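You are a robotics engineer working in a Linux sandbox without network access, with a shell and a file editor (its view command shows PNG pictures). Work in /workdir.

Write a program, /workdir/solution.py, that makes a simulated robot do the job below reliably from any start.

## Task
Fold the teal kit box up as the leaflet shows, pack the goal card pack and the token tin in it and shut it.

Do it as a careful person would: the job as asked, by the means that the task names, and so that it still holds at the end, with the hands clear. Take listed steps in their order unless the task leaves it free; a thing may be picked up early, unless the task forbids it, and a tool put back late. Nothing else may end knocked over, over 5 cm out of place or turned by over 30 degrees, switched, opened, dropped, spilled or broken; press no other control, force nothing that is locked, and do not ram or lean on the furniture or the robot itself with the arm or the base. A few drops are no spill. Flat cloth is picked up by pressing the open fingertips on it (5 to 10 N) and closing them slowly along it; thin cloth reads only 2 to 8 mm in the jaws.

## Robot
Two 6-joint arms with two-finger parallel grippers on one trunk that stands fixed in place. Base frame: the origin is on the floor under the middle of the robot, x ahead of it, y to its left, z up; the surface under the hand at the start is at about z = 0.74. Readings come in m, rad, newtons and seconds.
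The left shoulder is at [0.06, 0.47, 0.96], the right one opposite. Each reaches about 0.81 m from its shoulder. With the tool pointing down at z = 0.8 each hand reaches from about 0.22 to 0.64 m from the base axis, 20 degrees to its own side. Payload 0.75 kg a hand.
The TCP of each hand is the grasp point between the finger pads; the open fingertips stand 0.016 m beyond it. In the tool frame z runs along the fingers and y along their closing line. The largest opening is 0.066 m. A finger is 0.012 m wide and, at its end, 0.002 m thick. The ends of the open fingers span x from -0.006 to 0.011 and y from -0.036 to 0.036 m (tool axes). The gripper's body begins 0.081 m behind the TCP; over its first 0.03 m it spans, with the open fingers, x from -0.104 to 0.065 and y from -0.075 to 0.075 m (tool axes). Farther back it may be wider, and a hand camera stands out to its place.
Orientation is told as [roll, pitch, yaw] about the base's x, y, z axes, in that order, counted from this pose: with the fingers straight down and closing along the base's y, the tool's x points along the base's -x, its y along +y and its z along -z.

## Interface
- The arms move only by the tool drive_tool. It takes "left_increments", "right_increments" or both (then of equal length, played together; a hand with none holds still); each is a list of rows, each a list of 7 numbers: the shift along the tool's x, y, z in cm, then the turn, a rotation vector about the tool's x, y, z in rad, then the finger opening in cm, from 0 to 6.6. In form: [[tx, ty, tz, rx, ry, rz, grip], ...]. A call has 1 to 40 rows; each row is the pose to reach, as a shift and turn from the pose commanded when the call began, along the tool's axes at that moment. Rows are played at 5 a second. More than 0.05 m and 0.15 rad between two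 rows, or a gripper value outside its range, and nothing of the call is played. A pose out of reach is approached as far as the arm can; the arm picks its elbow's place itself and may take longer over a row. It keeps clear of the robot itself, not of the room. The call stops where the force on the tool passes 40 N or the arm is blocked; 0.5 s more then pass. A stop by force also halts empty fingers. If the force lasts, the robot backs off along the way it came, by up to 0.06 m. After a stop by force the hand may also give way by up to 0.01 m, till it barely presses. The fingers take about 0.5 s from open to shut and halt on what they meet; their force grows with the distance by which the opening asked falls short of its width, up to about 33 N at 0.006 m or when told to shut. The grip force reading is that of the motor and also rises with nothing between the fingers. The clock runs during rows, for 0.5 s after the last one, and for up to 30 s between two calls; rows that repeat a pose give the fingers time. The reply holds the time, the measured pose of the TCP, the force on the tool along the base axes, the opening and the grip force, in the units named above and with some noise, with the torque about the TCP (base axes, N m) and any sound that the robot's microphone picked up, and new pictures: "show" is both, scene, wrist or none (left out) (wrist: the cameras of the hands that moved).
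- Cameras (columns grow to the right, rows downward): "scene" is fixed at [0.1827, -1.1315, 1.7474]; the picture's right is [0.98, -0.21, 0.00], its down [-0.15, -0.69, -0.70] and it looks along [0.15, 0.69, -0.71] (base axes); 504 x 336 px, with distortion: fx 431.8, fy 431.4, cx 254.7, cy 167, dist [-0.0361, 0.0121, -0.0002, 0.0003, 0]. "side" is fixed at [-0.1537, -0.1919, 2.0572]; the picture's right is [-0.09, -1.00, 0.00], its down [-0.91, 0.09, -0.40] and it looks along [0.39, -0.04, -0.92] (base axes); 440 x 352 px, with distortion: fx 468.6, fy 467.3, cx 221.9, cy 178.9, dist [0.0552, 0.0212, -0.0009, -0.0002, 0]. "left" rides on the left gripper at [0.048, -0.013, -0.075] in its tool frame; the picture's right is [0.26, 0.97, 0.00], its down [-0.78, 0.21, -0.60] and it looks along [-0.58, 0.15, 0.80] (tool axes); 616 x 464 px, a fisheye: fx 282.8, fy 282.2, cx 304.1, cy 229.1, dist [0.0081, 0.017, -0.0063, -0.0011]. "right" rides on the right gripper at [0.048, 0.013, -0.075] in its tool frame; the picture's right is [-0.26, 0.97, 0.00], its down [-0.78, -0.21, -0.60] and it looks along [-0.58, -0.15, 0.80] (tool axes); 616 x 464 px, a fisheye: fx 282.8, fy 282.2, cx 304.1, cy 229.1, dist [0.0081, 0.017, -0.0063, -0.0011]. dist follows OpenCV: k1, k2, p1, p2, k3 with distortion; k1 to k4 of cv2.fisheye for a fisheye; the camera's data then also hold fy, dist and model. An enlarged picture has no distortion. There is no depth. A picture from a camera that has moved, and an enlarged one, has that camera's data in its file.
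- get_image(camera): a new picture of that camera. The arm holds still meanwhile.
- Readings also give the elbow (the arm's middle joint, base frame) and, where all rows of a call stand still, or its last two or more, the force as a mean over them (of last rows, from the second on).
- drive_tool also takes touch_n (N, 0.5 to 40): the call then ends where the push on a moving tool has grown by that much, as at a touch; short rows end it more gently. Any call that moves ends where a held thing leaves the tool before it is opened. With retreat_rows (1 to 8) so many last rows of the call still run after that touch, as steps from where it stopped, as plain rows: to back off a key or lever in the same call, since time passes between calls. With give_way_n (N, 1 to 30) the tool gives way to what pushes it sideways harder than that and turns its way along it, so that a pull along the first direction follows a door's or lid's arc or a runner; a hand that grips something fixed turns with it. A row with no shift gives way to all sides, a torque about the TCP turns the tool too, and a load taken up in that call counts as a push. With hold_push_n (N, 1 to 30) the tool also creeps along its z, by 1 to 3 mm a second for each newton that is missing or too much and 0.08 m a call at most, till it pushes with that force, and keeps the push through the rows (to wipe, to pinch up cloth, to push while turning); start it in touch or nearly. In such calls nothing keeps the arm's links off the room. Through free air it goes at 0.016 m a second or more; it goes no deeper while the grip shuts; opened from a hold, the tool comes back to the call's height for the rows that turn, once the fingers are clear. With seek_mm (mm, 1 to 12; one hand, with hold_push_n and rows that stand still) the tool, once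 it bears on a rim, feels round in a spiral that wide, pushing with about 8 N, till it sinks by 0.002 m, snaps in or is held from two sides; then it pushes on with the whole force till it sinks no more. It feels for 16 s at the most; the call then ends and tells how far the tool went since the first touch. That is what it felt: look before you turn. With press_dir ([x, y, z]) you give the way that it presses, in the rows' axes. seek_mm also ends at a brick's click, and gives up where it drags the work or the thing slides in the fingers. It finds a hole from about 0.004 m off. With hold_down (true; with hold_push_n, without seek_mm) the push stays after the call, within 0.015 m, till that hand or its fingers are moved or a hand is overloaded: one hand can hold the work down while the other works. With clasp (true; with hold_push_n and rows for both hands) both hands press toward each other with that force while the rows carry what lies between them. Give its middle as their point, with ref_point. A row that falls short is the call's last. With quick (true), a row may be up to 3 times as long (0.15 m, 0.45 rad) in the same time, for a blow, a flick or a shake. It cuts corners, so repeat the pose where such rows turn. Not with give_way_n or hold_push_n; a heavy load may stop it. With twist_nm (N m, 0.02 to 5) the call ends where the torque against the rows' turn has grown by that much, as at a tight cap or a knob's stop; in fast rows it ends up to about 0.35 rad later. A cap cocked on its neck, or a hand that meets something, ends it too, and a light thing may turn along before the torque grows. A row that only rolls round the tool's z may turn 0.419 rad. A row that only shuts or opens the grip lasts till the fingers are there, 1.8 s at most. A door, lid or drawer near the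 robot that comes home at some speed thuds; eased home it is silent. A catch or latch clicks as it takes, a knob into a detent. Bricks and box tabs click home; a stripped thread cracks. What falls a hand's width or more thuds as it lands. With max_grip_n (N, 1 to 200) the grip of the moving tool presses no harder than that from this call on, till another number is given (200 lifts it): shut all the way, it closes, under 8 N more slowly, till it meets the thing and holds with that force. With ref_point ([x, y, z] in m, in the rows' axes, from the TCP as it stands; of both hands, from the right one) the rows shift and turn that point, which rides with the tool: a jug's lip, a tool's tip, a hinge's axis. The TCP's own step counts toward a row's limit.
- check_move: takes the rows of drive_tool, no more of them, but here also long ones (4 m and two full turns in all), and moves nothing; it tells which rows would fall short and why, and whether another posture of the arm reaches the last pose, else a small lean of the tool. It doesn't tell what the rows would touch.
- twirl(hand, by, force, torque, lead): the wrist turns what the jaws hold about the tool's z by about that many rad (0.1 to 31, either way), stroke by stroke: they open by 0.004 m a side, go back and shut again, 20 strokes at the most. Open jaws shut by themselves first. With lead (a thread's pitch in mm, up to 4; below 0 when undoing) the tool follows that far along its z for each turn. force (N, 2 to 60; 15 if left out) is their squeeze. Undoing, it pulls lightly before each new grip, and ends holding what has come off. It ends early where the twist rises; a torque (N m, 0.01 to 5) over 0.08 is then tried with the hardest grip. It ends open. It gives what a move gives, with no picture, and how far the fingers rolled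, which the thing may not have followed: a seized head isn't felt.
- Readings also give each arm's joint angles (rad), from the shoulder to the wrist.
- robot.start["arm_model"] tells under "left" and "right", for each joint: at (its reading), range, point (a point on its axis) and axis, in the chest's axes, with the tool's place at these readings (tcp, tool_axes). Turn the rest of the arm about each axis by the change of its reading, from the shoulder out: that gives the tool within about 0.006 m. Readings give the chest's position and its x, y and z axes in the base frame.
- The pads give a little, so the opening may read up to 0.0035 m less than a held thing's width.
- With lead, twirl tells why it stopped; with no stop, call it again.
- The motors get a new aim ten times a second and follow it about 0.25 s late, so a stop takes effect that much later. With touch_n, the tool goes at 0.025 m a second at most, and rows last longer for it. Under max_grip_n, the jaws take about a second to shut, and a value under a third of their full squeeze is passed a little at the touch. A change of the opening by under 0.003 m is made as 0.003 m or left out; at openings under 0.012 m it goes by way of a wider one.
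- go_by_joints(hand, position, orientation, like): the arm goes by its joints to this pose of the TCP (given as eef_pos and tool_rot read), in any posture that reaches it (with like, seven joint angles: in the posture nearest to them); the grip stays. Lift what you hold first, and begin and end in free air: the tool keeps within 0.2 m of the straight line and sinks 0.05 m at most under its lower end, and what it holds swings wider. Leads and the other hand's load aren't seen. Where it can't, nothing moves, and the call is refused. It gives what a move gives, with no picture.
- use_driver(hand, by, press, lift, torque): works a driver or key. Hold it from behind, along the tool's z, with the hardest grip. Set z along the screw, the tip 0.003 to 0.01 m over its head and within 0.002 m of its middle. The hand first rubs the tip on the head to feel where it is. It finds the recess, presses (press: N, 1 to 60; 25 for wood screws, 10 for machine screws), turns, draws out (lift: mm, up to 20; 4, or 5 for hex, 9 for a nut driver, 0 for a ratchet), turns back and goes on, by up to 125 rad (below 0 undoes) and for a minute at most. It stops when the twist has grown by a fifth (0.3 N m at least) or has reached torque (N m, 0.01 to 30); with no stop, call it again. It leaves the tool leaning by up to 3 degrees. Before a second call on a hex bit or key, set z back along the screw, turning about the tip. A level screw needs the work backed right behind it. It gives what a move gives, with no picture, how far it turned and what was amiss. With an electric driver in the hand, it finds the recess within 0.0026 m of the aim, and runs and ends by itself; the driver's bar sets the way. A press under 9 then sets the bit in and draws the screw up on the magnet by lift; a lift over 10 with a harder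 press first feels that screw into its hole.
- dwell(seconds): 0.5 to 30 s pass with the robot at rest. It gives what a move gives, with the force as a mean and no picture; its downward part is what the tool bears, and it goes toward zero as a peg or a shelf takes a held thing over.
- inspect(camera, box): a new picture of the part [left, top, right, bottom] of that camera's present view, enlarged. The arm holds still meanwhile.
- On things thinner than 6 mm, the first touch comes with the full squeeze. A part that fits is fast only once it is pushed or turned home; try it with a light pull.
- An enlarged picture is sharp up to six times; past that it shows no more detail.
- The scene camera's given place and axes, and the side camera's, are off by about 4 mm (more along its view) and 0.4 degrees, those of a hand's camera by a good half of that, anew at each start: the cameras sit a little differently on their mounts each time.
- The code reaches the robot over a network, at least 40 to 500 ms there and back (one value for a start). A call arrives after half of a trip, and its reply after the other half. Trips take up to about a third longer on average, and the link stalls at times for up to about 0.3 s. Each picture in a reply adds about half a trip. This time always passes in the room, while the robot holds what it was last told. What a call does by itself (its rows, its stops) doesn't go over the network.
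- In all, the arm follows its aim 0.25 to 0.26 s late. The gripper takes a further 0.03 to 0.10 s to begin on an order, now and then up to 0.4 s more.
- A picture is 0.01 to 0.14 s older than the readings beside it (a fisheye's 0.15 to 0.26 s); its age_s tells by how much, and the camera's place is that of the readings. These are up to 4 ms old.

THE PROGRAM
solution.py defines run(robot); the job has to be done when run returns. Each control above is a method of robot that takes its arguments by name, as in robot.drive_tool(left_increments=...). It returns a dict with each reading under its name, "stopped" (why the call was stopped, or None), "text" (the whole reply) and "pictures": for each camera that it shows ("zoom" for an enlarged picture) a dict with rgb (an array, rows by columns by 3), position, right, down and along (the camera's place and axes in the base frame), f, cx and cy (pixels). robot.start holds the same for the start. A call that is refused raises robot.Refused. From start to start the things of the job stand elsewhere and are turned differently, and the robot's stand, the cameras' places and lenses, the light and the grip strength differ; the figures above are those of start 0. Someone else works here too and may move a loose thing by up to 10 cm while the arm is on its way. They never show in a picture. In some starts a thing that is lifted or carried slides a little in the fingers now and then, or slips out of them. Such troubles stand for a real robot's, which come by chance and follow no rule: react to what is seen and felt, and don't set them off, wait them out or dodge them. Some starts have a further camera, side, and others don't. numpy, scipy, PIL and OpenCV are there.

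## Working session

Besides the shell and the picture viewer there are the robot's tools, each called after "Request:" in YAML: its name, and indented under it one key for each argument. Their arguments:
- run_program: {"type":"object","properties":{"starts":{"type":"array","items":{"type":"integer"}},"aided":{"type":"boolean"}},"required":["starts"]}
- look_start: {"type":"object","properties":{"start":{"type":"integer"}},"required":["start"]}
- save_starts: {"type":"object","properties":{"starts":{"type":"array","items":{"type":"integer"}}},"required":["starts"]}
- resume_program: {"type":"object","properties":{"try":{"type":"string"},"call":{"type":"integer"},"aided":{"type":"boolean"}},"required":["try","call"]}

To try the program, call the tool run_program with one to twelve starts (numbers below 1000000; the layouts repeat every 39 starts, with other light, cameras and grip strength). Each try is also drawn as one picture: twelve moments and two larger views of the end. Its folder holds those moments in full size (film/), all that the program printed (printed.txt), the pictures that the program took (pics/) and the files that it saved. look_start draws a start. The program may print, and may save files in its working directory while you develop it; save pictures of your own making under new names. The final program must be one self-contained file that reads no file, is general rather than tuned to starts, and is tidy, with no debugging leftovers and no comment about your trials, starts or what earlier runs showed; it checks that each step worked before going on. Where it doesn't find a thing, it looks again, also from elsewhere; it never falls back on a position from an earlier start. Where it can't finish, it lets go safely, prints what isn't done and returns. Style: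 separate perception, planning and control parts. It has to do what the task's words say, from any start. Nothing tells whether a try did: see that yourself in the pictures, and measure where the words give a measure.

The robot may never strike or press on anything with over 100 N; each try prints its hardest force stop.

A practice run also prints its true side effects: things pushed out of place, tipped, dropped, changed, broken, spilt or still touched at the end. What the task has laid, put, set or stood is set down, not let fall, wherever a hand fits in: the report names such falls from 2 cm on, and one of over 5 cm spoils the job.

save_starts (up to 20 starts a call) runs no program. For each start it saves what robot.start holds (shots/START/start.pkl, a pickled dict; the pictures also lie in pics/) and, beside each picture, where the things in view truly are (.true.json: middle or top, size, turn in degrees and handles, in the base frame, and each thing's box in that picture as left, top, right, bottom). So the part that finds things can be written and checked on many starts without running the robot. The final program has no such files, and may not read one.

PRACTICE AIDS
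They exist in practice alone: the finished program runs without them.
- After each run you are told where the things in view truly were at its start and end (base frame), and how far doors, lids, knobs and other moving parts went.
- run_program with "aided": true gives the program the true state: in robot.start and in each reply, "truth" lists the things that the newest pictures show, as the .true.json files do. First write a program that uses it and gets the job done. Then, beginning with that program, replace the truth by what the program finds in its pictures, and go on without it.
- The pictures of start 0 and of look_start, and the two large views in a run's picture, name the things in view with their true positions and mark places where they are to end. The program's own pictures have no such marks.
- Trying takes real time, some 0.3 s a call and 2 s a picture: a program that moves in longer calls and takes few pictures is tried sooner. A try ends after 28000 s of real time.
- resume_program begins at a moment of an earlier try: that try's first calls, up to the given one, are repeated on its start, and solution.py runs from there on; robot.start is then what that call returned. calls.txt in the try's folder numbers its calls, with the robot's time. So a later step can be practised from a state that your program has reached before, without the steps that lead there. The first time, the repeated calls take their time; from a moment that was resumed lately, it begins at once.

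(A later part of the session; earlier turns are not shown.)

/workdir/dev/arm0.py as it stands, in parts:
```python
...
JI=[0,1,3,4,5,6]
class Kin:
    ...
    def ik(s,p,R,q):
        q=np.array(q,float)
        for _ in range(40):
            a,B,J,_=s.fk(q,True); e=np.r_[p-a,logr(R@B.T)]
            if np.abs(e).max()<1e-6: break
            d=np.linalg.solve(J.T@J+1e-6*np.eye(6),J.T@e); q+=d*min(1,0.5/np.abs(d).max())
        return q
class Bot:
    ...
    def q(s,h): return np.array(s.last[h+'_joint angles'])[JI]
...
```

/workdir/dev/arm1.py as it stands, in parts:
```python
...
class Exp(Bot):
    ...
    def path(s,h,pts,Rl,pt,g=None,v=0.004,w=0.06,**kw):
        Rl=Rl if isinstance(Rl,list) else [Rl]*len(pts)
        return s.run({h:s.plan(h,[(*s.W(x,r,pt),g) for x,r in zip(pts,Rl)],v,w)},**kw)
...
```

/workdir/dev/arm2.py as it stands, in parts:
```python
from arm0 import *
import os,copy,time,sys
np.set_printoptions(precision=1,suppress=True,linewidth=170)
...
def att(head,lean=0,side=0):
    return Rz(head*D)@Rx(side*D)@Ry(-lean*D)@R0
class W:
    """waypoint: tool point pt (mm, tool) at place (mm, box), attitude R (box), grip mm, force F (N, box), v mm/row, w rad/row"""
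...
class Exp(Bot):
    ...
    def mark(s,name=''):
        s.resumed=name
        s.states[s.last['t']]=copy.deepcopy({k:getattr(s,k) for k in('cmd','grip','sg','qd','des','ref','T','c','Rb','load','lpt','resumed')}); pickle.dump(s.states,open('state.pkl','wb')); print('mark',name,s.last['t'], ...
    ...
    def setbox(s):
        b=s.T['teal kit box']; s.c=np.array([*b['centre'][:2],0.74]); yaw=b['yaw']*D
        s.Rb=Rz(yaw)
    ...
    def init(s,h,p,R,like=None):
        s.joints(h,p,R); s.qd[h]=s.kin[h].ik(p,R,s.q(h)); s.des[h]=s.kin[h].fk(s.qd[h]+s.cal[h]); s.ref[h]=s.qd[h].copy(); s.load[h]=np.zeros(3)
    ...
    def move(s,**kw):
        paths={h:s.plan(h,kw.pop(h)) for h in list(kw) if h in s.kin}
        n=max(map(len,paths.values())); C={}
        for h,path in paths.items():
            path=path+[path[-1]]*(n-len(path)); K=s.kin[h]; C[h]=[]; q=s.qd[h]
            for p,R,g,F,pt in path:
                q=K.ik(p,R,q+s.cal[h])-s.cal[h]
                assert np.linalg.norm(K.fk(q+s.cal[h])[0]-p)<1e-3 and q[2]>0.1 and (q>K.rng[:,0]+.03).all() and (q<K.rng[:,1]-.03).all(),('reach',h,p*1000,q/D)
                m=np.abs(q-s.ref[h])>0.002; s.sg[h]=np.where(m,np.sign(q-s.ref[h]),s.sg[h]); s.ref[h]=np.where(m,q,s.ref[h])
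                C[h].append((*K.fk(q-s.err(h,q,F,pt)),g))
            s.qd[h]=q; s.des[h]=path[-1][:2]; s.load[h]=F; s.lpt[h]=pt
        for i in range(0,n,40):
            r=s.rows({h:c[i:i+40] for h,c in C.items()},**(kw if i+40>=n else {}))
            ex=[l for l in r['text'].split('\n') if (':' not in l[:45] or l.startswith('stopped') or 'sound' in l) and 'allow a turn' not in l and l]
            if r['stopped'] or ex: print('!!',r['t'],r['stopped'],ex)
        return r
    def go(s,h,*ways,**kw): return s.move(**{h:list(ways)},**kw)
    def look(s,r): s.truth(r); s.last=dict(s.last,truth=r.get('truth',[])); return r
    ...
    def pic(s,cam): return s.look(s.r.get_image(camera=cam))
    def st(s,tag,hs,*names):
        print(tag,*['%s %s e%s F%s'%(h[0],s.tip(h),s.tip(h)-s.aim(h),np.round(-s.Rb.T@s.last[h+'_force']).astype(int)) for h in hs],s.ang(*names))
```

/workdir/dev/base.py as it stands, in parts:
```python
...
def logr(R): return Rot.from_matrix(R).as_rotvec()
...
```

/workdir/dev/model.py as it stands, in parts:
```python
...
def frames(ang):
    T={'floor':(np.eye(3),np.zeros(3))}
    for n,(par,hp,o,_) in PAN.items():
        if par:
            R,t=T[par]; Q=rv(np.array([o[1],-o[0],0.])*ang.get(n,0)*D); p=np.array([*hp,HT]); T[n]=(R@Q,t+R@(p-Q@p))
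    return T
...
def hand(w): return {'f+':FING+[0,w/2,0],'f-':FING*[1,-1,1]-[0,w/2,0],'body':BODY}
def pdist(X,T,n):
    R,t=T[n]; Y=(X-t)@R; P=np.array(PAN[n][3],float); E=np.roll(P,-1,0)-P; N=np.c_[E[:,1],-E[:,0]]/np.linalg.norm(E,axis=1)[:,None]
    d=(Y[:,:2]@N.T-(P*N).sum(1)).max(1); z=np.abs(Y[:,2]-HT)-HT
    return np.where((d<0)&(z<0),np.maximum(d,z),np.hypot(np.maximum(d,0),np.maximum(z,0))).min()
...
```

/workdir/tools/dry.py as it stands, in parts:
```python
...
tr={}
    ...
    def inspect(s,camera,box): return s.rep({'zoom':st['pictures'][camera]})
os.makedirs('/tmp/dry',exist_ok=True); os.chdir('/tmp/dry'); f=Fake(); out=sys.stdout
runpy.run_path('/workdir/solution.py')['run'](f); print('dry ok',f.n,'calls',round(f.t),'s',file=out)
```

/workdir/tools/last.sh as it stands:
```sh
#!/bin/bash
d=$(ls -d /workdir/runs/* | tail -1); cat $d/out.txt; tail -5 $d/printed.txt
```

```bash
cd /workdir; python3 - <<'EOF'
import re
s=open('dev/arm2.py').read()
s=s.replace("import os,copy,time,sys","import os,copy,time,sys,model\nDRY=os.getcwd()=='/tmp/dry'")
s=s.replace("        n=max(map(len,paths.values())); C={}\n","        n=max(map(len,paths.values())); C={}\n        if DRY: s.check(paths,n)\n")
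s=s.replace("    def go(s,h,*ways","""    def check(s,paths,n):
        m={}
        for i in sorted(set(range(0,n,2))|{n-1}):
            X={}
            for h in s.des:
                p,R,g=(paths[h][min(i,len(paths[h])-1)][:3] if h in paths else (*s.des[h],s.grip[h])); X[h]={k:P@R.T+p*1000 for k,P in model.hand(g*1000).items()}
            A={h:np.vstack(list(x.values())) for h,x in X.items()}; d={'hands':model.cKDTree(A[L]).query(A[Rt][::2],distance_upper_bound=40)[0].min()}
            for h in paths:
                P=A[h]; d[h[0]+'-plate']=np.hypot(np.maximum(P[:,0]-170,0),np.maximum(np.abs(P[:,2]-811.5)-21.5,0)).min(); d[h[0]+'-table']=X[h]['body'][:,2].min()-740
                T=model.frames(getattr(s,'angles',{})); Y=(X[h]['body']-s.c*1000)@s.Rb
                for k in T: d[h[0]+'-'+k]=model.pdist(Y,T,k)
            for k,v in d.items(): m[k]=min(m.get(k,99),v)
        bad={k:round(v) for k,v in m.items() if v<12}
        if bad: print('   CLEAR',s.last['t'],bad)
    def go(s,h,*ways""")
open('dev/arm2.py','w').write(s)
s=open('tools/dry.py').read()
s=s.replace("os.makedirs(","""if len(sys.argv)>2:
    S=pickle.load(open('/workdir/dev/state.pkl','rb')); t=[k for k in S if S[k]['resumed']==sys.argv[2]][-1]; st['t']=t; st['truth']=[dict(v) for v in S[t]['T'].values()]+[v for k,v in tr.items() if k.replace('teal kit box ','') not in S[t]['T']]
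    K={h:Kin(st['arm_model'][h],np.array([0,0,.96])) for h in('left','right')}
    for h in K: q=np.zeros(7); q[JI]=K[h].ik(*S[t]['cmd'][h],S[t]['qd'][h]); st[h+'_joint angles']=q.tolist()
os.makedirs(""").replace("s.t=0;","s.t=st['t'];")
open('tools/dry.py','w').write(s)
EOF
cat > dev/steps.py <<'EOF'
from arm2 import *
H=(9,0,16); UP=(3,0,16)
def rel(b,c,yaw):
    return b.Rb.T@(np.array([*c,0.74])-b.c)*1000,b.Rb.T@Rz(yaw*D)
def drag(b,c,yaw,F=8,pl=(0,170),pr=(0,-45)):
    b.pic('scene'); b.setbox(); P={L:np.array([*pl,2.]),Rt:np.array([*pr,2.])}; A={L:att(-90,25),Rt:att(90,25)}
    b.move(**{h:[W(P[h]+[0,0,70],A[h],H,0),W(P[h]+[0,0,7],v=12),W(P[h],v=3),W(F=(0,0,-F))] for h in P})
    t,Q=rel(b,c,yaw); d=logr(Q); ways={h:[] for h in P}; n=int(max(np.linalg.norm(t+Q@P[h]-P[h]) for h in P)/8)+1
    for h in P:
        e=t+Q@P[h]-P[h]; f=e/(np.linalg.norm(e)+1e-9)*F*0.3
        ways[h]=[W(t*i/n+rv(d*i/n)@P[h],rv(d*i/n)@A[h],F=f+[0,0,-F]) for i in range(1,n+1)]
    b.move(**ways); b.st('dragged',(L,Rt)); b.move(**{h:[W(F=(0,0,0)),W(t+Q@P[h]+[0,0,70],v=15)] for h in P})
    b.setbox(); print('box now',b.c*1000,b.T['teal kit box']['yaw'])
def side(b,s,top=160):
    name='right side' if s>0 else 'left side'; S=lambda t: b.st(t,(L,Rt),name); b.setbox()
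    # left tool y = -u for head -90 -> y axis = head+90 = +u ; right: y = -u
    VA,VB=45,-42; I=lambda w:(9,-s*w/2,16); O=(9,s*-33,16)
    AA=lambda r: att(-90,35,s*r); AB=att(90,35,s*4)
    b.move(left=[W((s*66,VA,70),AA(-3),I(66),66),W((s*66,VA,8),v=12),W((s*66,VA,2),v=3),W(F=(0,0,-18))],
           right=[W((s*133,VB,70),AB,O,66),W((s*133,VB,6),v=12),W((s*133,VB,0),v=3),W(F=(0,0,-2))]); S('down')
    b.go(L,W(g=0),max_grip_n=5); w=b.last['left_width']*1000; S('pinch %.1f'%w)
    b.go(L,W((s*66,VA,2),AA(5),I(w),w=0.03)); S('lift')
    b.go(Rt,W((s*126,VB,0),F=(-s*5,0,-1),v=2,n=4)); S('under')
    arc=lambda th,r=43:(s*(84+r*np.cos(th*D)),VB,r*np.sin(th*D))
    b.move(left=[W((s*66,VA,2),None,I(66),66,n=3)],right=[W(arc(4),F=(-s*5,0,1),n=3)],max_grip_n=200); S('open')
    b.go(Rt,W(arc(15),v=2),W(arc(30),v=3)); S('30')
    b.go(Rt,W(arc(45,41),F=(-s*4,0,1),v=3),W(arc(60,38),v=3),W(arc(80,35),F=(-s*3,0,0),v=3)); S('80')
    b.go(Rt,W(arc(50,42),F=(0,0,0),v=5),W((s*130,VB,22),v=5)); S('back'); b.angles={name:50}
    b.go(L,W(F=(0,0,0)),W((s*60,VA,60),v=10),W((s*0,50,60),att(-90,40),H,0),W((0,50,8),v=12),W((0,50,2),v=3),W(F=(0,0,-20))); S('hold')
    b.go(Rt,W((s*112,VB,22),F=(-s*2,0,0),v=4),W(arc(60,36),v=4),W(arc(90,34),F=(-s*3,0,0),v=4)); S('90')
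    for th in(110,130,145,top):
        b.go(Rt,W(np.array(arc(th,34))+[0,0,1.35-1.35*np.cos(th*D)],F=(-s*3.5*np.sin(th*D),0,3.5*np.cos(th*D)),v=3)); S('%d'%th)
    b.go(Rt,W(arc(140,34),F=(0,0,0),v=4),*[W(arc(t,36),v=5) for t in(120,100,80)],W((s*105,VB,40),v=5),W((s*105,VB,75))); S('free'); b.angles={name:90}
    b.go(L,W(F=(0,0,0)),W((0,50,75),v=12)); S('done')
EOF
cat > solution.py <<'EOF'
import sys; sys.path.insert(0,'/workdir/dev')
from steps import *
def run(robot):
    sys.stdout=open('out.txt','w',buffering=1); b=Exp(robot)
    b.init(L,np.array([0.35,0.15,0.95]),R0); b.init(Rt,np.array([0.33,-0.2,0.95]),R0)
    drag(b,(0.33,0.0),0); b.mark('p1')
    if DRY: b.T['teal kit box'].update(centre=[.33,0,.741],yaw=0); robot.start['truth'][0].update(b.T['teal kit box'])
    side(b,1); b.mark('far')
    drag(b,(0.375,0.0),0); b.mark('p2')
    if DRY: b.T['teal kit box'].update(centre=[.375,0,.741],yaw=0)
    side(b,-1); b.mark('near')
EOF
python3 tools/dry.py 0 2>&1 | tail -1; grep CLEAR /tmp/dry/out.txt
```

```text
dry ok 42 calls 97 s
```

Request:
run_program:
  starts: [0]
  aided: true

```text
start 0: the program ran to its end; ended at 112 s after 42 calls; force stops 0; side effects: none; picture: runs/020_start0/film.png
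truly, at the start (base frame, m): teal kit box middle [0.326, -0.105, 0.741], turned -3.0 degrees; goal card pack middle [0.554, -0.119, 0.749], turned -78.0 degrees; teal kit box inside top [0.326, -0.103, 0.743], turned -3.0 degrees; token tin middle [0.527, 0.025, 0.749], turned -111.0 degrees; teal kit box inner wall middle [0.319, -0.247, 0.741], turned to 0.0 degrees (shut 90.0, open 0.0); teal kit box wall top middle [0.32, -0.223, 0.741], turned to -0.0 degrees (shut 90.0, open 0.0); teal kit box front wall middle [0.321, -0.198, 0.741], turned to -0.0 degrees (shut 90.0, open 0.0); teal kit box right front ear middle [0.426, -0.206, 0.741], turned to -0.0 degrees (shut 90.0, open 0.0); teal kit box lid middle [0.336, 0.076, 0.741], turned to 0.0 degrees (shut 90.0, open 0.0); teal kit box back wall middle [0.331, -0.012, 0.741], turned to -0.0 degrees (shut 90.0, open 0.0); teal kit box left front ear middle [0.216, -0.194, 0.741], turned to -0.0 degrees (shut 90.0, open 0.0); teal kit box right lid wing middle [0.432, 0.074, 0.741], turned to 0.0 degrees (shut 90.0, open 0.0); box leaflet middle [0.529, -0.475, 0.873], turned -90.0 degrees; teal kit box right back ear middle [0.436, -0.018, 0.741], turned to 0.0 degrees (shut 90.0, open 0.0); teal kit box lid flap middle [0.34, 0.159, 0.741], turned to 0.0 degrees (shut 90.0, open 0.0); teal kit box left lid wing middle [0.241, 0.084, 0.741], turned to 0.0 degrees (shut 90.0, open 0.0)
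truly, at the end (base frame, m): teal kit box middle [0.378, 0.026, 0.741], turned 10.0 degrees; goal card pack middle [0.554, -0.119, 0.749], turned -78.0 degrees; teal kit box inside top [0.378, 0.028, 0.743], turned 10.0 degrees; token tin middle [0.537, 0.026, 0.749], turned -106.0 degrees; teal kit box left side middle [0.274, 0.007, 0.742], turned to 0.0 degrees (shut 90.0, open 0.0); teal kit box left front ear middle [0.292, -0.087, 0.742], turned to 0.0 degrees (shut 90.0, open 0.0); teal kit box back wall middle [0.361, 0.118, 0.742], turned to 0.0 degrees (shut 90.0, open 0.0); teal kit box front wall middle [0.395, -0.066, 0.742], turned to 0.0 degrees (shut 90.0, open 0.0); teal kit box right side middle [0.482, 0.045, 0.742], turned to 0.0 degrees (shut 90.0, open 0.0); teal kit box wall top middle [0.4, -0.09, 0.742], turned to -0.0 degrees (shut 90.0, open 0.0); teal kit box right back ear middle [0.465, 0.136, 0.742], turned to 0.1 degrees (shut 90.0, open 0.0); teal kit box left back ear middle [0.258, 0.098, 0.742], turned to 0.1 degrees (shut 90.0, open 0.0); teal kit box inner wall middle [0.404, -0.114, 0.742], turned to -0.0 degrees (shut 90.0, open 0.0); teal kit box lid middle [0.346, 0.204, 0.742], turned to -0.0 degrees (shut 90.0, open 0.0); teal kit box right front ear middle [0.499, -0.049, 0.742], turned to 0.0 degrees (shut 90.0, open 0.0); teal kit box right lid wing middle [0.439, 0.224, 0.742], turned to 0.1 degrees (shut 90.0, open 0.0)
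truly, parts that move: teal kit box inner wall turns from 90 (shut) to 0 (open) degrees: 0 at the start, 0 to 0 on the way, -0 at the end; teal kit box wall top turns from 90 (shut) to 0 (open) degrees: -0 at the start, -0 to -0 on the way, -0 at the end; teal kit box front wall turns from 90 (shut) to 0 (open) degrees: -0 at the start, -0 to -0 on the way, 0 at the end; teal kit box right front ear turns from 90 (shut) to 0 (open) degrees: -0 at the start, -0 to -0 on the way, 0 at the end; teal kit box lid turns from 90 (shut) to 0 (open) degrees: 0 at the start, -0.1 to 0 on the way, -0 at the end; teal kit box back wall turns from 90 (shut) to 0 (open) degrees: -0 at the start, -0 to 0.1 on the way, 0 at the end; teal kit box left front ear turns from 90 (shut) to 0 (open) degrees: -0 at the start, -0 to -0 on the way, 0 at the end; teal kit box right lid wing turns from 90 (shut) to 0 (open) degrees: 0 at the start, 0 to 0.1 on the way, 0.1 at the end
```

```bash
cd /workdir; tools/last.sh | sed 's/  */ /g; s/\[ /[/g'
```

```text
dragged l [-9.7 277.8 2.5] e[0.7 3. 0.5] F[-4 5 -3] r [6.4 57.1 2. ] e[5.5 -3.1 -0. ] F[3 9 -12] box 5 94 2 y0 t0
box now [336. -11. 740.] 0.0
mark p1 15.1 wall 15
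down l [67.2 46. 0.8] e[1.2 1. -1.2] F[-1 2 -21] r [134. -41.6 -0.9] e[1. 0.4 -0.9] F[3 3 -3] rs=0.0 box 0 0 1 y0 t0
pinch 59.4 l [64. 46.1 0.8] e[-2. 1.1 -1.2] F[3 1 -23] r [134.4 -41.6 -1.7] e[1.4 0.4 -1.7] F[4 2 -4] rs=0.0 box 0 1 1 y0 t0
lift l [60.6 49.3 0.4] e[-5.4 4.3 -1.6] F[-1 3 -13] r [134.3 -41.7 -1.8] e[1.3 0.3 -1.8] F[3 2 -5] rs=0.0 box 1 3 1 y0 t0
under l [54.6 49. -0.5] e[-11.4 4. -2.5] F[7 -2 -13] r [124.7 -45.3 -1.6] e[-1.3 -3.3 -1.6] F[-11 -1 4] rs=0.0 box 0 7 1 y-3 t0
open l [66. 53.3 1.2] e[0. 8.3 -0.8] F[12 -11 -28] r [105.2 -27.4 2.6] e[-21.7 14.6 -0.4] F[-1 -1 6] rs=0.0 box -10 19 1 y-8 t0
30 l [65.8 53.3 1.4] e[-0.2 8.3 -0.6] F[9 -9 -25] r [100.3 -29. 19.8] e[-20.9 13. -1.7] F[-7 -5 6] rs=0.0 box -10 18 1 y-8 t0
80 l [66.5 53.2 0.8] e[0.5 8.2 -1.2] F[7 -8 -26] r [78.3 -34.7 32.7] e[-11.8 7.3 -1.8] F[-7 -4 4] rs=0.0 box -10 18 1 y-8 t0
back l [67.1 52.6 1.4] e[1.1 7.6 -0.6] F[7 -7 -25] r [129.7 -42.1 21.7] e[-0.3 -0.1 -0.3] F[7 4 -3] rs=0.0 box -10 18 1 y-8 t0
hold l [-0.5 50. 1.3] e[-0.5 0. -0.7] F[3 -2 -25] r [130.6 -41.6 21.8] e[0.6 0.4 -0.2] F[4 4 -2] rs=0.0 box -8 14 1 y-8 t0
90 l [-0.5 50. 1.3] e[-0.5 0. -0.7] F[3 -2 -24] r [70.6 -34.3 31.4] e[-13.4 7.7 -2.6] F[-6 -5 6] rs=0.0 box -8 14 1 y-8 t0
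110 l [-0.1 50.2 1.2] e[-0.1 0.2 -0.8] F[3 -3 -24] r [57.7 -35.7 29.8] e[-14.7 6.3 -3.9] F[-6 -5 4] rs=0.0 box -8 14 1 y-8 t0
130 l [-0.1 50.2 1.2] e[-0.1 0.2 -0.8] F[2 -1 -23] r [49.2 -38.1 24.2] e[-13. 3.9 -4.1] F[-6 -5 5] rs=0.0 box -8 14 1 y-8 t0
145 l [-0.5 49.9 1.2] e[-0.5 -0.1 -0.8] F[2 -2 -24] r [45.7 -40.4 17.1] e[-10.5 1.6 -4.8] F[-1 0 -3] rs=0.0 box -8 14 1 y-8 t0
160 l [-0.5 49.9 1.2] e[-0.5 -0.1 -0.8] F[3 -2 -24] r [44.4 -43.6 8.4] e[-7.6 -1.6 -5.8] F[-1 -1 -3] rs=0.0 box -8 14 1 y-8 t0
free l [-0.5 49.9 1.2] e[-0.5 -0.1 -0.8] F[3 -2 -23] r [106.5 -40.5 77. ] e[1.5 1.5 2. ] F[-2 -1 5] rs=0.0 box -8 14 1 y-8 t0
done l [-1.5 49.3 75.2] e[-1.5 -0.7 0.2] F[0 0 5] r [106.5 -40.7 76.9] e[1.5 1.3 1.9] F[-3 -2 5] rs=0.0 box -7 13 2 y-8 t0
mark far 58.8 wall 63
dragged l [25.2 177.3 2. ] e[3. 4.5 0. ] F[7 -3 -12] r [49.6 -40.1 1.4] e[-2.5 0.1 -0.6] F[10 8 -16] box 39 7 1 y-4 t0
box now [370. 3. 740.] -4.0
mark p2 67.0 wall 74
down l [-66.2 46.1 1. ] e[-0.2 1.1 -1. ] F[3 -8 -24] r [-132. -40.3 1.6] e[1. 1.7 1.6] F[1 3 -4] ls=0.0 box 0 0 1 y-4 t0
pinch 63.1 l [-67.3 45.3 1.6] e[-1.3 0.3 -0.4] F[6 -8 -24] r [-132.1 -40.5 1.1] e[0.9 1.5 1.1] F[0 2 -3] ls=0.0 box -2 0 1 y-4 t0
lift l [-62.8 47.6 0.1] e[3.2 2.6 -1.9] F[0 0 -16] r [-132.1 -40.5 1.1] e[0.9 1.5 1.1] F[1 1 -2] ls=0.8 box -5 2 1 y-4 t0
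under l [-54.3 52.7 -0.1] e[11.7 7.7 -2.1] F[-3 -1 -15] r [-117. -43.4 1.2] e[9. -1.4 1.2] F[6 4 -5] ls=0.0 box 1 17 1 y5 t0
open l [-60.2 51.7 1.3] e[5.8 6.7 -0.7] F[-6 5 -5] r [-105.6 -46.8 5.5] e[21.3 -4.8 2.5] F[-3 -4 6] ls=0.0 box 8 25 1 y10 t0
30 l [-60.8 51.7 1.7] e[5.2 6.7 -0.3] F[-6 5 -6] r [-97.4 -45.9 25.2] e[23.8 -3.9 3.7] F[-1 -2 5] ls=0.0 box 7 25 1 y10 t0
80 l [-61.5 52.4 1.2] e[4.5 7.4 -0.8] F[-6 4 -6] r [-74.2 -42.6 38.5] e[15.9 -0.6 4. ] F[1 2 -3] ls=0.0 box 7 26 1 y10 t0
back l [-61.3 52.3 1.6] e[4.7 7.3 -0.4] F[-5 3 -6] r [-128.9 -42. 23.1] e[1.1 -0. 1.1] F[0 0 -2] ls=0.0 box 7 26 1 y10 t0
hold l [1. 51.6 0.9] e[1. 1.6 -1.1] F[1 1 -24] r [-129. -42.9 21.7] e[1. -0.9 -0.3] F[0 0 -2] ls=0.0 box 5 24 1 y10 t0
90 l [1.1 51.1 0.9] e[1.1 1.1 -1.1] F[1 1 -24] r [-69.3 -43.8 37.3] e[14.7 -1.8 3.3] F[3 4 -3] ls=0.0 box 5 24 1 y10 t0
110 l [1.1 51.1 0.9] e[1.1 1.1 -1.1] F[1 0 -22] r [-56.1 -47.1 34.4] e[16.3 -5.1 0.6] F[3 4 -3] ls=0.0 box 5 24 1 y10 t0
130 l [1.1 51.1 0.9] e[1.1 1.1 -1.1] F[2 1 -23] r [-49.3 -45.2 28.9] e[12.9 -3.2 0.6] F[4 3 -3] ls=0.0 box 5 24 1 y10 t0
145 l [1. 51.3 0.8] e[1. 1.3 -1.2] F[1 0 -22] r [-46.4 -45.6 21.5] e[9.8 -3.6 -0.4] F[3 4 -4] ls=0.0 box 5 24 1 y10 t0
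160 l [1. 51.3 0.8] e[1. 1.3 -1.2] F[1 -1 -23] r [-46.3 -45.4 13.4] e[5.8 -3.4 -0.8] F[4 3 -4] ls=0.0 box 5 24 1 y10 t0
free l [1. 51.3 0.8] e[1. 1.3 -1.2] F[3 0 -24] r [-103.5 -40.5 77.4] e[1.5 1.5 2.4] F[0 -1 5] ls=0.0 box 5 24 1 y10 t0
done l [0.1 49.9 75.5] e[0.1 -0.1 0.5] F[0 1 5] r [-103.5 -40.5 78.2] e[1.5 1.5 3.2] F[-1 -2 5] ls=0.0 box 6 24 1 y10 t0
mark near 112.3 wall 126
```

```bash
cd /workdir && ls && ls dev tools runs && cat dev/base.py && cat dev/arm0.py
```

```text
dev
pics
runs
shots
solution.py
start0
tools
view
dev:
__pycache__
arm0.py
arm1.py
arm2.py
base.py
flatfit.py
model.py
state.pkl
steps.py

runs:
002_start0
003_start0
004_start0
005_start0
006_start0
007_start0
008_start0
009_start0
010_start0
011_start0
012_start0
013_start0
014_start0
015_start0
016_start0
017_start0
018_start0
019_start0
020_start0

tools:
dry.py
last.sh
mont.py
top.py
import numpy as np, cv2, json, pickle
from scipy.spatial.transform import Rotation as Rot
R0=np.diag([-1.,1,-1])
def rot_of(rpy): return Rot.from_euler('xyz',rpy).as_matrix()@R0
def rpy_of(R): return Rot.from_matrix(R@R0).as_euler('xyz')
def rv(v): return Rot.from_rotvec(v).as_matrix()
def logr(R): return Rot.from_matrix(R).as_rotvec()
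def Rz(a): return rv([0,0,a])
def Rx(a): return rv([a,0,0])
def Ry(a): return rv([0,a,0])
D=np.pi/180
def load_pic(path):
    j=json.load(open(path[:-4]+'.json'))
    p={k:(np.array(v) if isinstance(v,list) else v) for k,v in j.items()}
    p['rgb']=cv2.imread(path)[...,::-1].copy(); return p
def camR(p): return np.array([p['right'],p['down'],p['along']]).T
def proj_cam(p,X):
    X=np.asarray(X,float); x,y,z=X[...,0],X[...,1],X[...,2]
    m=p.get('model'); fx=p['f']; fy=p.get('fy',fx)
    if m=='fisheye':
        r=np.hypot(x,y)+1e-12; t=np.arctan2(r,z); k=p['dist']; t2=t*t
        d=t*(1+t2*(k[0]+t2*(k[1]+t2*(k[2]+t2*k[3]))))/r
        a,b=x*d,y*d
    else:
        a,b=x/z,y/z
        if m=='radial':
            k=p['dist']; r2=a*a+b*b; g=1+r2*(k[0]+r2*(k[1]+r2*k[4]))
            a,b=a*g+2*k[2]*a*b+k[3]*(r2+2*a*a), b*g+k[2]*(r2+2*b*b)+2*k[3]*a*b
    return np.stack([fx*a+p['cx'],fy*b+p['cy']],-1)
def proj(p,X): return proj_cam(p,(np.asarray(X)-p['position'])@camR(p))
def ray_cam(p,uv):
    uv=np.asarray(uv,float); fx=p['f']; fy=p.get('fy',fx); m=p.get('model')
    a=(uv[...,0]-p['cx'])/fx; b=(uv[...,1]-p['cy'])/fy
    if m=='fisheye':
        d=np.hypot(a,b)+1e-12; t=d.copy(); k=p['dist']
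        for _ in range(8):
            t2=t*t; t=d/(1+t2*(k[0]+t2*(k[1]+t2*(k[2]+t2*k[3]))))
        return np.stack([a/d*np.sin(t),b/d*np.sin(t),np.cos(t)],-1)
    x,y=a.copy(),b.copy()
    if m=='radial':
        k=p['dist']
        for _ in range(8):
            r2=x*x+y*y; g=1+r2*(k[0]+r2*(k[1]+r2*k[4]))
            x,y=(a-2*k[2]*x*y-k[3]*(r2+2*x*x))/g,(b-k[2]*(r2+2*y*y)-2*k[3]*x*y)/g
    v=np.stack([x,y,np.ones_like(x)],-1); return v/np.linalg.norm(v,axis=-1,keepdims=True)
def ray(p,uv): return ray_cam(p,uv)@camR(p).T
def on_plane(p,uv,z):
    d=ray(p,uv); return p['position']+d*((z-p['position'][2])/d[...,2])[...,None]
from base import *
JI=[0,1,3,4,5,6]
class Kin:
    def __init__(s,m,chest):
        s.at=np.array(m['at'])[JI]; s.pt=np.array(m['point'])[JI]+chest; s.ax=np.array(m['axis'])[JI]
        s.ax/=np.linalg.norm(s.ax,axis=1,keepdims=True)
        s.rng=np.array(m['range'])[JI]; s.tcp=np.array(m['tcp'])+chest
        U,_,V=np.linalg.svd(np.array(m['tool_axes']).T); s.R=U@V
    def fk(s,q,jac=False):
        R=np.eye(3); t=np.zeros(3); A=[];P=[]
        for i in range(6):
            a=s.ax[i]; A.append(R@a); P.append(R@s.pt[i]+t)
            K=np.array([[0,-a[2],a[1]],[a[2],0,-a[0]],[-a[1],a[0],0]]); d=q[i]-s.at[i]
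            Q=np.eye(3)+np.sin(d)*K+(1-np.cos(d))*K@K
            t=t+R@(s.pt[i]-Q@s.pt[i]); R=R@Q
        p=R@s.tcp+t; Rt=R@s.R
        if not jac: return p,Rt
        A=np.array(A);P=np.array(P)
        return p,Rt,np.vstack([np.cross(A,p-P).T,A.T]),P
    def ik(s,p,R,q):
        q=np.array(q,float)
        for _ in range(40):
            a,B,J,_=s.fk(q,True); e=np.r_[p-a,logr(R@B.T)]
            if np.abs(e).max()<1e-6: break
            d=np.linalg.solve(J.T@J+1e-6*np.eye(6),J.T@e); q+=d*min(1,0.5/np.abs(d).max())
        return q
class Bot:
    def __init__(s,robot):
        s.r=robot; st=robot.start; s.log=[]
        s.kin={h:Kin(st['arm_model'][h],np.array([0,0,0.96])) for h in('left','right')}
        s.cmd={}; s.grip={h:0.066 for h in s.kin}; s.last=st
    def q(s,h): return np.array(s.last[h+'_joint angles'])[JI]
    def pose(s,h): return np.array(s.last[h+'_eef_pos']),rot_of(s.last[h+'_tool_rot'])
    def rec(s,r,tag):
        s.last=r; s.log.append(dict(tag=tag,cmd={h:(c[0].copy(),c[1].copy()) for h,c in s.cmd.items()},r={k:v for k,v in r.items() if k!='pictures'}))
    def joints(s,h,p,R):
        r=s.r.go_by_joints(hand=h,position=list(map(float,p)),orientation=rpy_of(R).tolist()); s.cmd[h]=(np.array(p,float),R); s.rec(r,'j'); return r
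    def rows(s,paths,**kw):
        a={}
        for h,path in paths.items():
            p0,Rc=s.cmd[h]
            a[h+'_increments']=[[*map(float,Rc.T@(p-p0)*100),*map(float,logr(Rc.T@R)),float(g*100)] for p,R,g in path]
        r=s.r.drive_tool(**a,**kw)
        for h,path in paths.items(): s.cmd[h]=(np.array(path[-1][0]),path[-1][1]); s.grip[h]=path[-1][2]
        s.rec(r,'d'); return r
    def line(s,h,p,R,g=None,v=0.02,w=0.08,n=None):
        p0,Rc=s.cmd[h]; d=logr(Rc.T@R); g=s.grip[h] if g is None else g
        n=n or int(max(1,np.ceil(max(np.linalg.norm(p-p0)/v,np.linalg.norm(d)/w))))
        return [(p0+(p-p0)*(i/n),Rc@rv(d*i/n),g) for i in range(1,n+1)]
    def save(s): pickle.dump((s.r.start['arm_model'],s.log),open('log.pkl','wb'))
```

```bash
cd /workdir && cat dev/arm2.py && cat dev/steps.py && cat solution.py
```

```text
from arm0 import *
import os,copy,time,sys,model
DRY=os.getcwd()=='/tmp/dry'
np.set_printoptions(precision=1,suppress=True,linewidth=170)
CAL0={'left':np.array([0.35,0.07,-0.07,-0.97,0.07,-0.41])*D,'right':np.array([-0.99,0.82,-1.04,1.05,2.01,0.67])*D}
KP=np.array([43,265,227,10.4,37,10.4])*1.3
L,Rt='left','right'
def att(head,lean=0,side=0):
    return Rz(head*D)@Rx(side*D)@Ry(-lean*D)@R0
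class W:
    """waypoint: tool point pt (mm, tool) at place (mm, box), attitude R (box), grip mm, force F (N, box), v mm/row, w rad/row"""
    def __init__(s,at=None,R=None,pt=None,g=None,F=None,v=20,w=0.08,n=1): s.at,s.R,s.pt,s.g,s.F,s.v,s.w,s.n=at,R,pt,g,F,v,w,n
class Exp(Bot):
    def __init__(s,robot,cal=CAL0):
        super().__init__(robot); s.cal=cal; s.sg={h:np.zeros(6) for h in s.kin}; s.qd={}; s.des={}; s.T={}; s.ref={}
        s.lpt={h:np.array([3.,0,16]) for h in s.kin}; s.load={h:np.zeros(3) for h in s.kin}; s.states={}; s.t0=time.time()
        s.truth(robot.start); s.resumed=None
        if os.path.exists('/workdir/dev/state.pkl') and robot.start['t']>1:
            st=pickle.load(open('/workdir/dev/state.pkl','rb')); k=min(st,key=lambda t:abs(t-robot.start['t'])); print('resume',k,robot.start['t']); s.__dict__.update(copy.deepcopy(st[k])); s.states={t:v for t,v in st.items() if t<=k}
        else: s.setbox()
    def rec(s,r,tag): super().rec(r,tag); s.truth(r)
    def mark(s,name=''):
        s.resumed=name
        s.states[s.last['t']]=copy.deepcopy({k:getattr(s,k) for k in('cmd','grip','sg','qd','des','ref','T','c','Rb','load','lpt','resumed')}); pickle.dump(s.states,open('state.pkl','wb')); print('mark',name,s.last['t'],'wall %.0f'%(time.time()-s.t0))
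    def truth(s,r):
        for t in r.get('truth',[]): s.T[t['name'].replace('teal kit box ','')]=t
    def setbox(s):
        b=s.T['teal kit box']; s.c=np.array([*b['centre'][:2],0.74]); yaw=b['yaw']*D
        s.Rb=Rz(yaw)
    def ang(s,*names):
        b=s.T['teal kit box']; now={t['name'].replace('teal kit box ','') for t in s.last.get('truth',[])}
        d=s.Rb.T@(np.array(b['centre'])-s.c)*1000
        return ' '.join('%s=%s%s'%(''.join(w[0] for w in n.split()),s.T.get(n,{}).get('now'),'' if n in now else '?') for n in names)+' box %d %d %d y%d t%d'%(*d.round(),b['yaw'],b['tilt'])
    def err(s,h,q,F,pt):
        p,R,J,P=s.kin[h].fk(q,True); hand=p-R[:,2]*0.12
        M=np.array([np.cross(hand-P[j],[0,0,-1])@J[3:,j] for j in range(6)])
        sag=np.array([0,0.04,0.032,0.12,0.15,0])*M
        fr=np.array([0.0017,0.002+0.028*abs(M[1]),0.0075,0.003,0.003,0.003])
        return sag-fr*s.sg[h]-J.T@np.r_[F,np.cross(R@pt/1000,F)]/KP
    def true(s,h): return s.kin[h].fk(s.q(h)+s.cal[h])
    def tip(s,h,pt=None):
        p,R=s.true(h); return s.Rb.T@(p+R@np.array(s.lpt[h] if pt is None else pt)/1000-s.c)*1000
    def aim(s,h,pt=None):
        p,R=s.des[h]; return s.Rb.T@(p+R@np.array(s.lpt[h] if pt is None else pt)/1000-s.c)*1000
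    def init(s,h,p,R,like=None):
        s.joints(h,p,R); s.qd[h]=s.kin[h].ik(p,R,s.q(h)); s.des[h]=s.kin[h].fk(s.qd[h]+s.cal[h]); s.ref[h]=s.qd[h].copy(); s.load[h]=np.zeros(3)
    def plan(s,h,ways):
        out=[]; p0,Rc=s.des[h]; g=s.grip[h]; F0=s.load[h]; pt=s.lpt[h]
        for k in ways:
            pt=pt if k.pt is None else np.array(k.pt,float); a=p0+Rc@pt/1000
            R=Rc if k.R is None else s.Rb@k.R; b=a if k.at is None else s.c+s.Rb@np.array(k.at,float)/1000
            F=F0 if k.F is None else s.Rb@np.array(k.F,float); g=g if k.g is None else k.g/1000; d=logr(Rc.T@R)
            n=int(max(k.n,np.ceil(max(np.linalg.norm(b-a)*1000/k.v,np.linalg.norm(d)/k.w,np.linalg.norm((F-F0)*[1,1,.5])/3.5)-1e-6)))
            for i in range(1,n+1):
                t=i/n; Ri=Rc@rv(d*t); out.append((a+(b-a)*t-Ri@pt/1000,Ri,g,F0+(F-F0)*t,pt))
            p0,Rc,F0=out[-1][0],R,F
        return out
    def move(s,**kw):
        paths={h:s.plan(h,kw.pop(h)) for h in list(kw) if h in s.kin}
        n=max(map(len,paths.values())); C={}
        if DRY: s.check(paths,n)
        for h,path in paths.items():
            path=path+[path[-1]]*(n-len(path)); K=s.kin[h]; C[h]=[]; q=s.qd[h]
            for p,R,g,F,pt in path:
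                q=K.ik(p,R,q+s.cal[h])-s.cal[h]
                assert np.linalg.norm(K.fk(q+s.cal[h])[0]-p)<1e-3 and q[2]>0.1 and (q>K.rng[:,0]+.03).all() and (q<K.rng[:,1]-.03).all(),('reach',h,p*1000,q/D)
                m=np.abs(q-s.ref[h])>0.002; s.sg[h]=np.where(m,np.sign(q-s.ref[h]),s.sg[h]); s.ref[h]=np.where(m,q,s.ref[h])
                C[h].append((*K.fk(q-s.err(h,q,F,pt)),g))
            s.qd[h]=q; s.des[h]=path[-1][:2]; s.load[h]=F; s.lpt[h]=pt
        for i in range(0,n,40):
            r=s.rows({h:c[i:i+40] for h,c in C.items()},**(kw if i+40>=n else {}))
            ex=[l for l in r['text'].split('\n') if (':' not in l[:45] or l.startswith('stopped') or 'sound' in l) and 'allow a turn' not in l and l]
            if r['stopped'] or ex: print('!!',r['t'],r['stopped'],ex)
        return r
    def check(s,paths,n):
        m={}
        for i in sorted(set(range(0,n,2))|{n-1}):
            X={}
            for h in s.des:
                p,R,g=(paths[h][min(i,len(paths[h])-1)][:3] if h in paths else (*s.des[h],s.grip[h])); X[h]={k:P@R.T+p*1000 for k,P in model.hand(g*1000).items()}
            A={h:np.vstack(list(x.values())) for h,x in X.items()}; d={'hands':model.cKDTree(A[L]).query(A[Rt][::2],distance_upper_bound=40)[0].min()}
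            for h in paths:
                P=A[h]; d[h[0]+'-plate']=np.hypot(np.maximum(P[:,0]-170,0),np.maximum(np.abs(P[:,2]-811.5)-21.5,0)).min(); d[h[0]+'-table']=X[h]['body'][:,2].min()-740
                T=model.frames(getattr(s,'angles',{})); Y=(X[h]['body']-s.c*1000)@s.Rb
                for k in T: d[h[0]+'-'+k]=model.pdist(Y,T,k)
            for k,v in d.items(): m[k]=min(m.get(k,99),v)
        bad={k:round(v) for k,v in m.items() if v<12}
        if bad: print('   CLEAR',s.last['t'],bad)
    def go(s,h,*ways,**kw): return s.move(**{h:list(ways)},**kw)
    def look(s,r): s.truth(r); s.last=dict(s.last,truth=r.get('truth',[])); return r
    def zoom(s,cam,uvw,half):
        p=load_pic('/workdir/shots/0/pics/000_%s.png'%cam)
        c=proj(p,s.c+s.Rb@np.array(uvw)/1000); return s.look(s.r.inspect(camera=cam,box=[int(c[0]-half*1.3),int(c[1]-half),int(c[0]+half*1.3),int(c[1]+half)]))
    def pic(s,cam): return s.look(s.r.get_image(camera=cam))
    def st(s,tag,hs,*names):
        print(tag,*['%s %s e%s F%s'%(h[0],s.tip(h),s.tip(h)-s.aim(h),np.round(-s.Rb.T@s.last[h+'_force']).astype(int)) for h in hs],s.ang(*names))
from arm2 import *
H=(9,0,16); UP=(3,0,16)
def rel(b,c,yaw):
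    return b.Rb.T@(np.array([*c,0.74])-b.c)*1000,b.Rb.T@Rz(yaw*D)
def drag(b,c,yaw,F=8,pl=(0,170),pr=(0,-45)):
    b.pic('scene'); b.setbox(); P={L:np.array([*pl,2.]),Rt:np.array([*pr,2.])}; A={L:att(-90,25),Rt:att(90,25)}
    b.move(**{h:[W(P[h]+[0,0,70],A[h],H,0),W(P[h]+[0,0,7],v=12),W(P[h],v=3),W(F=(0,0,-F))] for h in P})
    t,Q=rel(b,c,yaw); d=logr(Q); ways={h:[] for h in P}; n=int(max(np.linalg.norm(t+Q@P[h]-P[h]) for h in P)/8)+1
    for h in P:
        e=t+Q@P[h]-P[h]; f=e/(np.linalg.norm(e)+1e-9)*F*0.3
        ways[h]=[W(t*i/n+rv(d*i/n)@P[h],rv(d*i/n)@A[h],F=f+[0,0,-F]) for i in range(1,n+1)]
    b.move(**ways); b.st('dragged',(L,Rt)); b.move(**{h:[W(F=(0,0,0)),W(t+Q@P[h]+[0,0,70],v=15)] for h in P})
    b.setbox(); print('box now',b.c*1000,b.T['teal kit box']['yaw'])
def side(b,s,top=160):
    name='right side' if s>0 else 'left side'; S=lambda t: b.st(t,(L,Rt),name); b.setbox()
    # left tool y = -u for head -90 -> y axis = head+90 = +u ; right: y = -u
    VA,VB=45,-42; I=lambda w:(9,-s*w/2,16); O=(9,s*-33,16)
    AA=lambda r: att(-90,35,s*r); AB=att(90,35,s*4)
    b.move(left=[W((s*66,VA,70),AA(-3),I(66),66),W((s*66,VA,8),v=12),W((s*66,VA,2),v=3),W(F=(0,0,-18))],
           right=[W((s*133,VB,70),AB,O,66),W((s*133,VB,6),v=12),W((s*133,VB,0),v=3),W(F=(0,0,-2))]); S('down')
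    b.go(L,W(g=0),max_grip_n=5); w=b.last['left_width']*1000; S('pinch %.1f'%w)
    b.go(L,W((s*66,VA,2),AA(5),I(w),w=0.03)); S('lift')
    b.go(Rt,W((s*126,VB,0),F=(-s*5,0,-1),v=2,n=4)); S('under')
    arc=lambda th,r=43:(s*(84+r*np.cos(th*D)),VB,r*np.sin(th*D))
    b.move(left=[W((s*66,VA,2),None,I(66),66,n=3)],right=[W(arc(4),F=(-s*5,0,1),n=3)],max_grip_n=200); S('open')
    b.go(Rt,W(arc(15),v=2),W(arc(30),v=3)); S('30')
    b.go(Rt,W(arc(45,41),F=(-s*4,0,1),v=3),W(arc(60,38),v=3),W(arc(80,35),F=(-s*3,0,0),v=3)); S('80')
    b.go(Rt,W(arc(50,42),F=(0,0,0),v=5),W((s*130,VB,22),v=5)); S('back'); b.angles={name:50}
    b.go(L,W(F=(0,0,0)),W((s*60,VA,60),v=10),W((s*0,50,60),att(-90,40),H,0),W((0,50,8),v=12),W((0,50,2),v=3),W(F=(0,0,-20))); S('hold')
    b.go(Rt,W((s*112,VB,22),F=(-s*2,0,0),v=4),W(arc(60,36),v=4),W(arc(90,34),F=(-s*3,0,0),v=4)); S('90')
    for th in(110,130,145,top):
        b.go(Rt,W(np.array(arc(th,34))+[0,0,1.35-1.35*np.cos(th*D)],F=(-s*3.5*np.sin(th*D),0,3.5*np.cos(th*D)),v=3)); S('%d'%th)
    b.go(Rt,W(arc(140,34),F=(0,0,0),v=4),*[W(arc(t,36),v=5) for t in(120,100,80)],W((s*105,VB,40),v=5),W((s*105,VB,75))); S('free'); b.angles={name:90}
    b.go(L,W(F=(0,0,0)),W((0,50,75),v=12)); S('done')
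import sys; sys.path.insert(0,'/workdir/dev')
from steps import *
def run(robot):
    sys.stdout=open('out.txt','w',buffering=1); b=Exp(robot)
    b.init(L,np.array([0.35,0.15,0.95]),R0); b.init(Rt,np.array([0.33,-0.2,0.95]),R0)
    drag(b,(0.33,0.0),0); b.mark('p1')
    if DRY: b.T['teal kit box'].update(centre=[.33,0,.741],yaw=0); robot.start['truth'][0].update(b.T['teal kit box'])
    side(b,1); b.mark('far')
    drag(b,(0.375,0.0),0); b.mark('p2')
    if DRY: b.T['teal kit box'].update(centre=[.375,0,.741],yaw=0)
    side(b,-1); b.mark('near')
```

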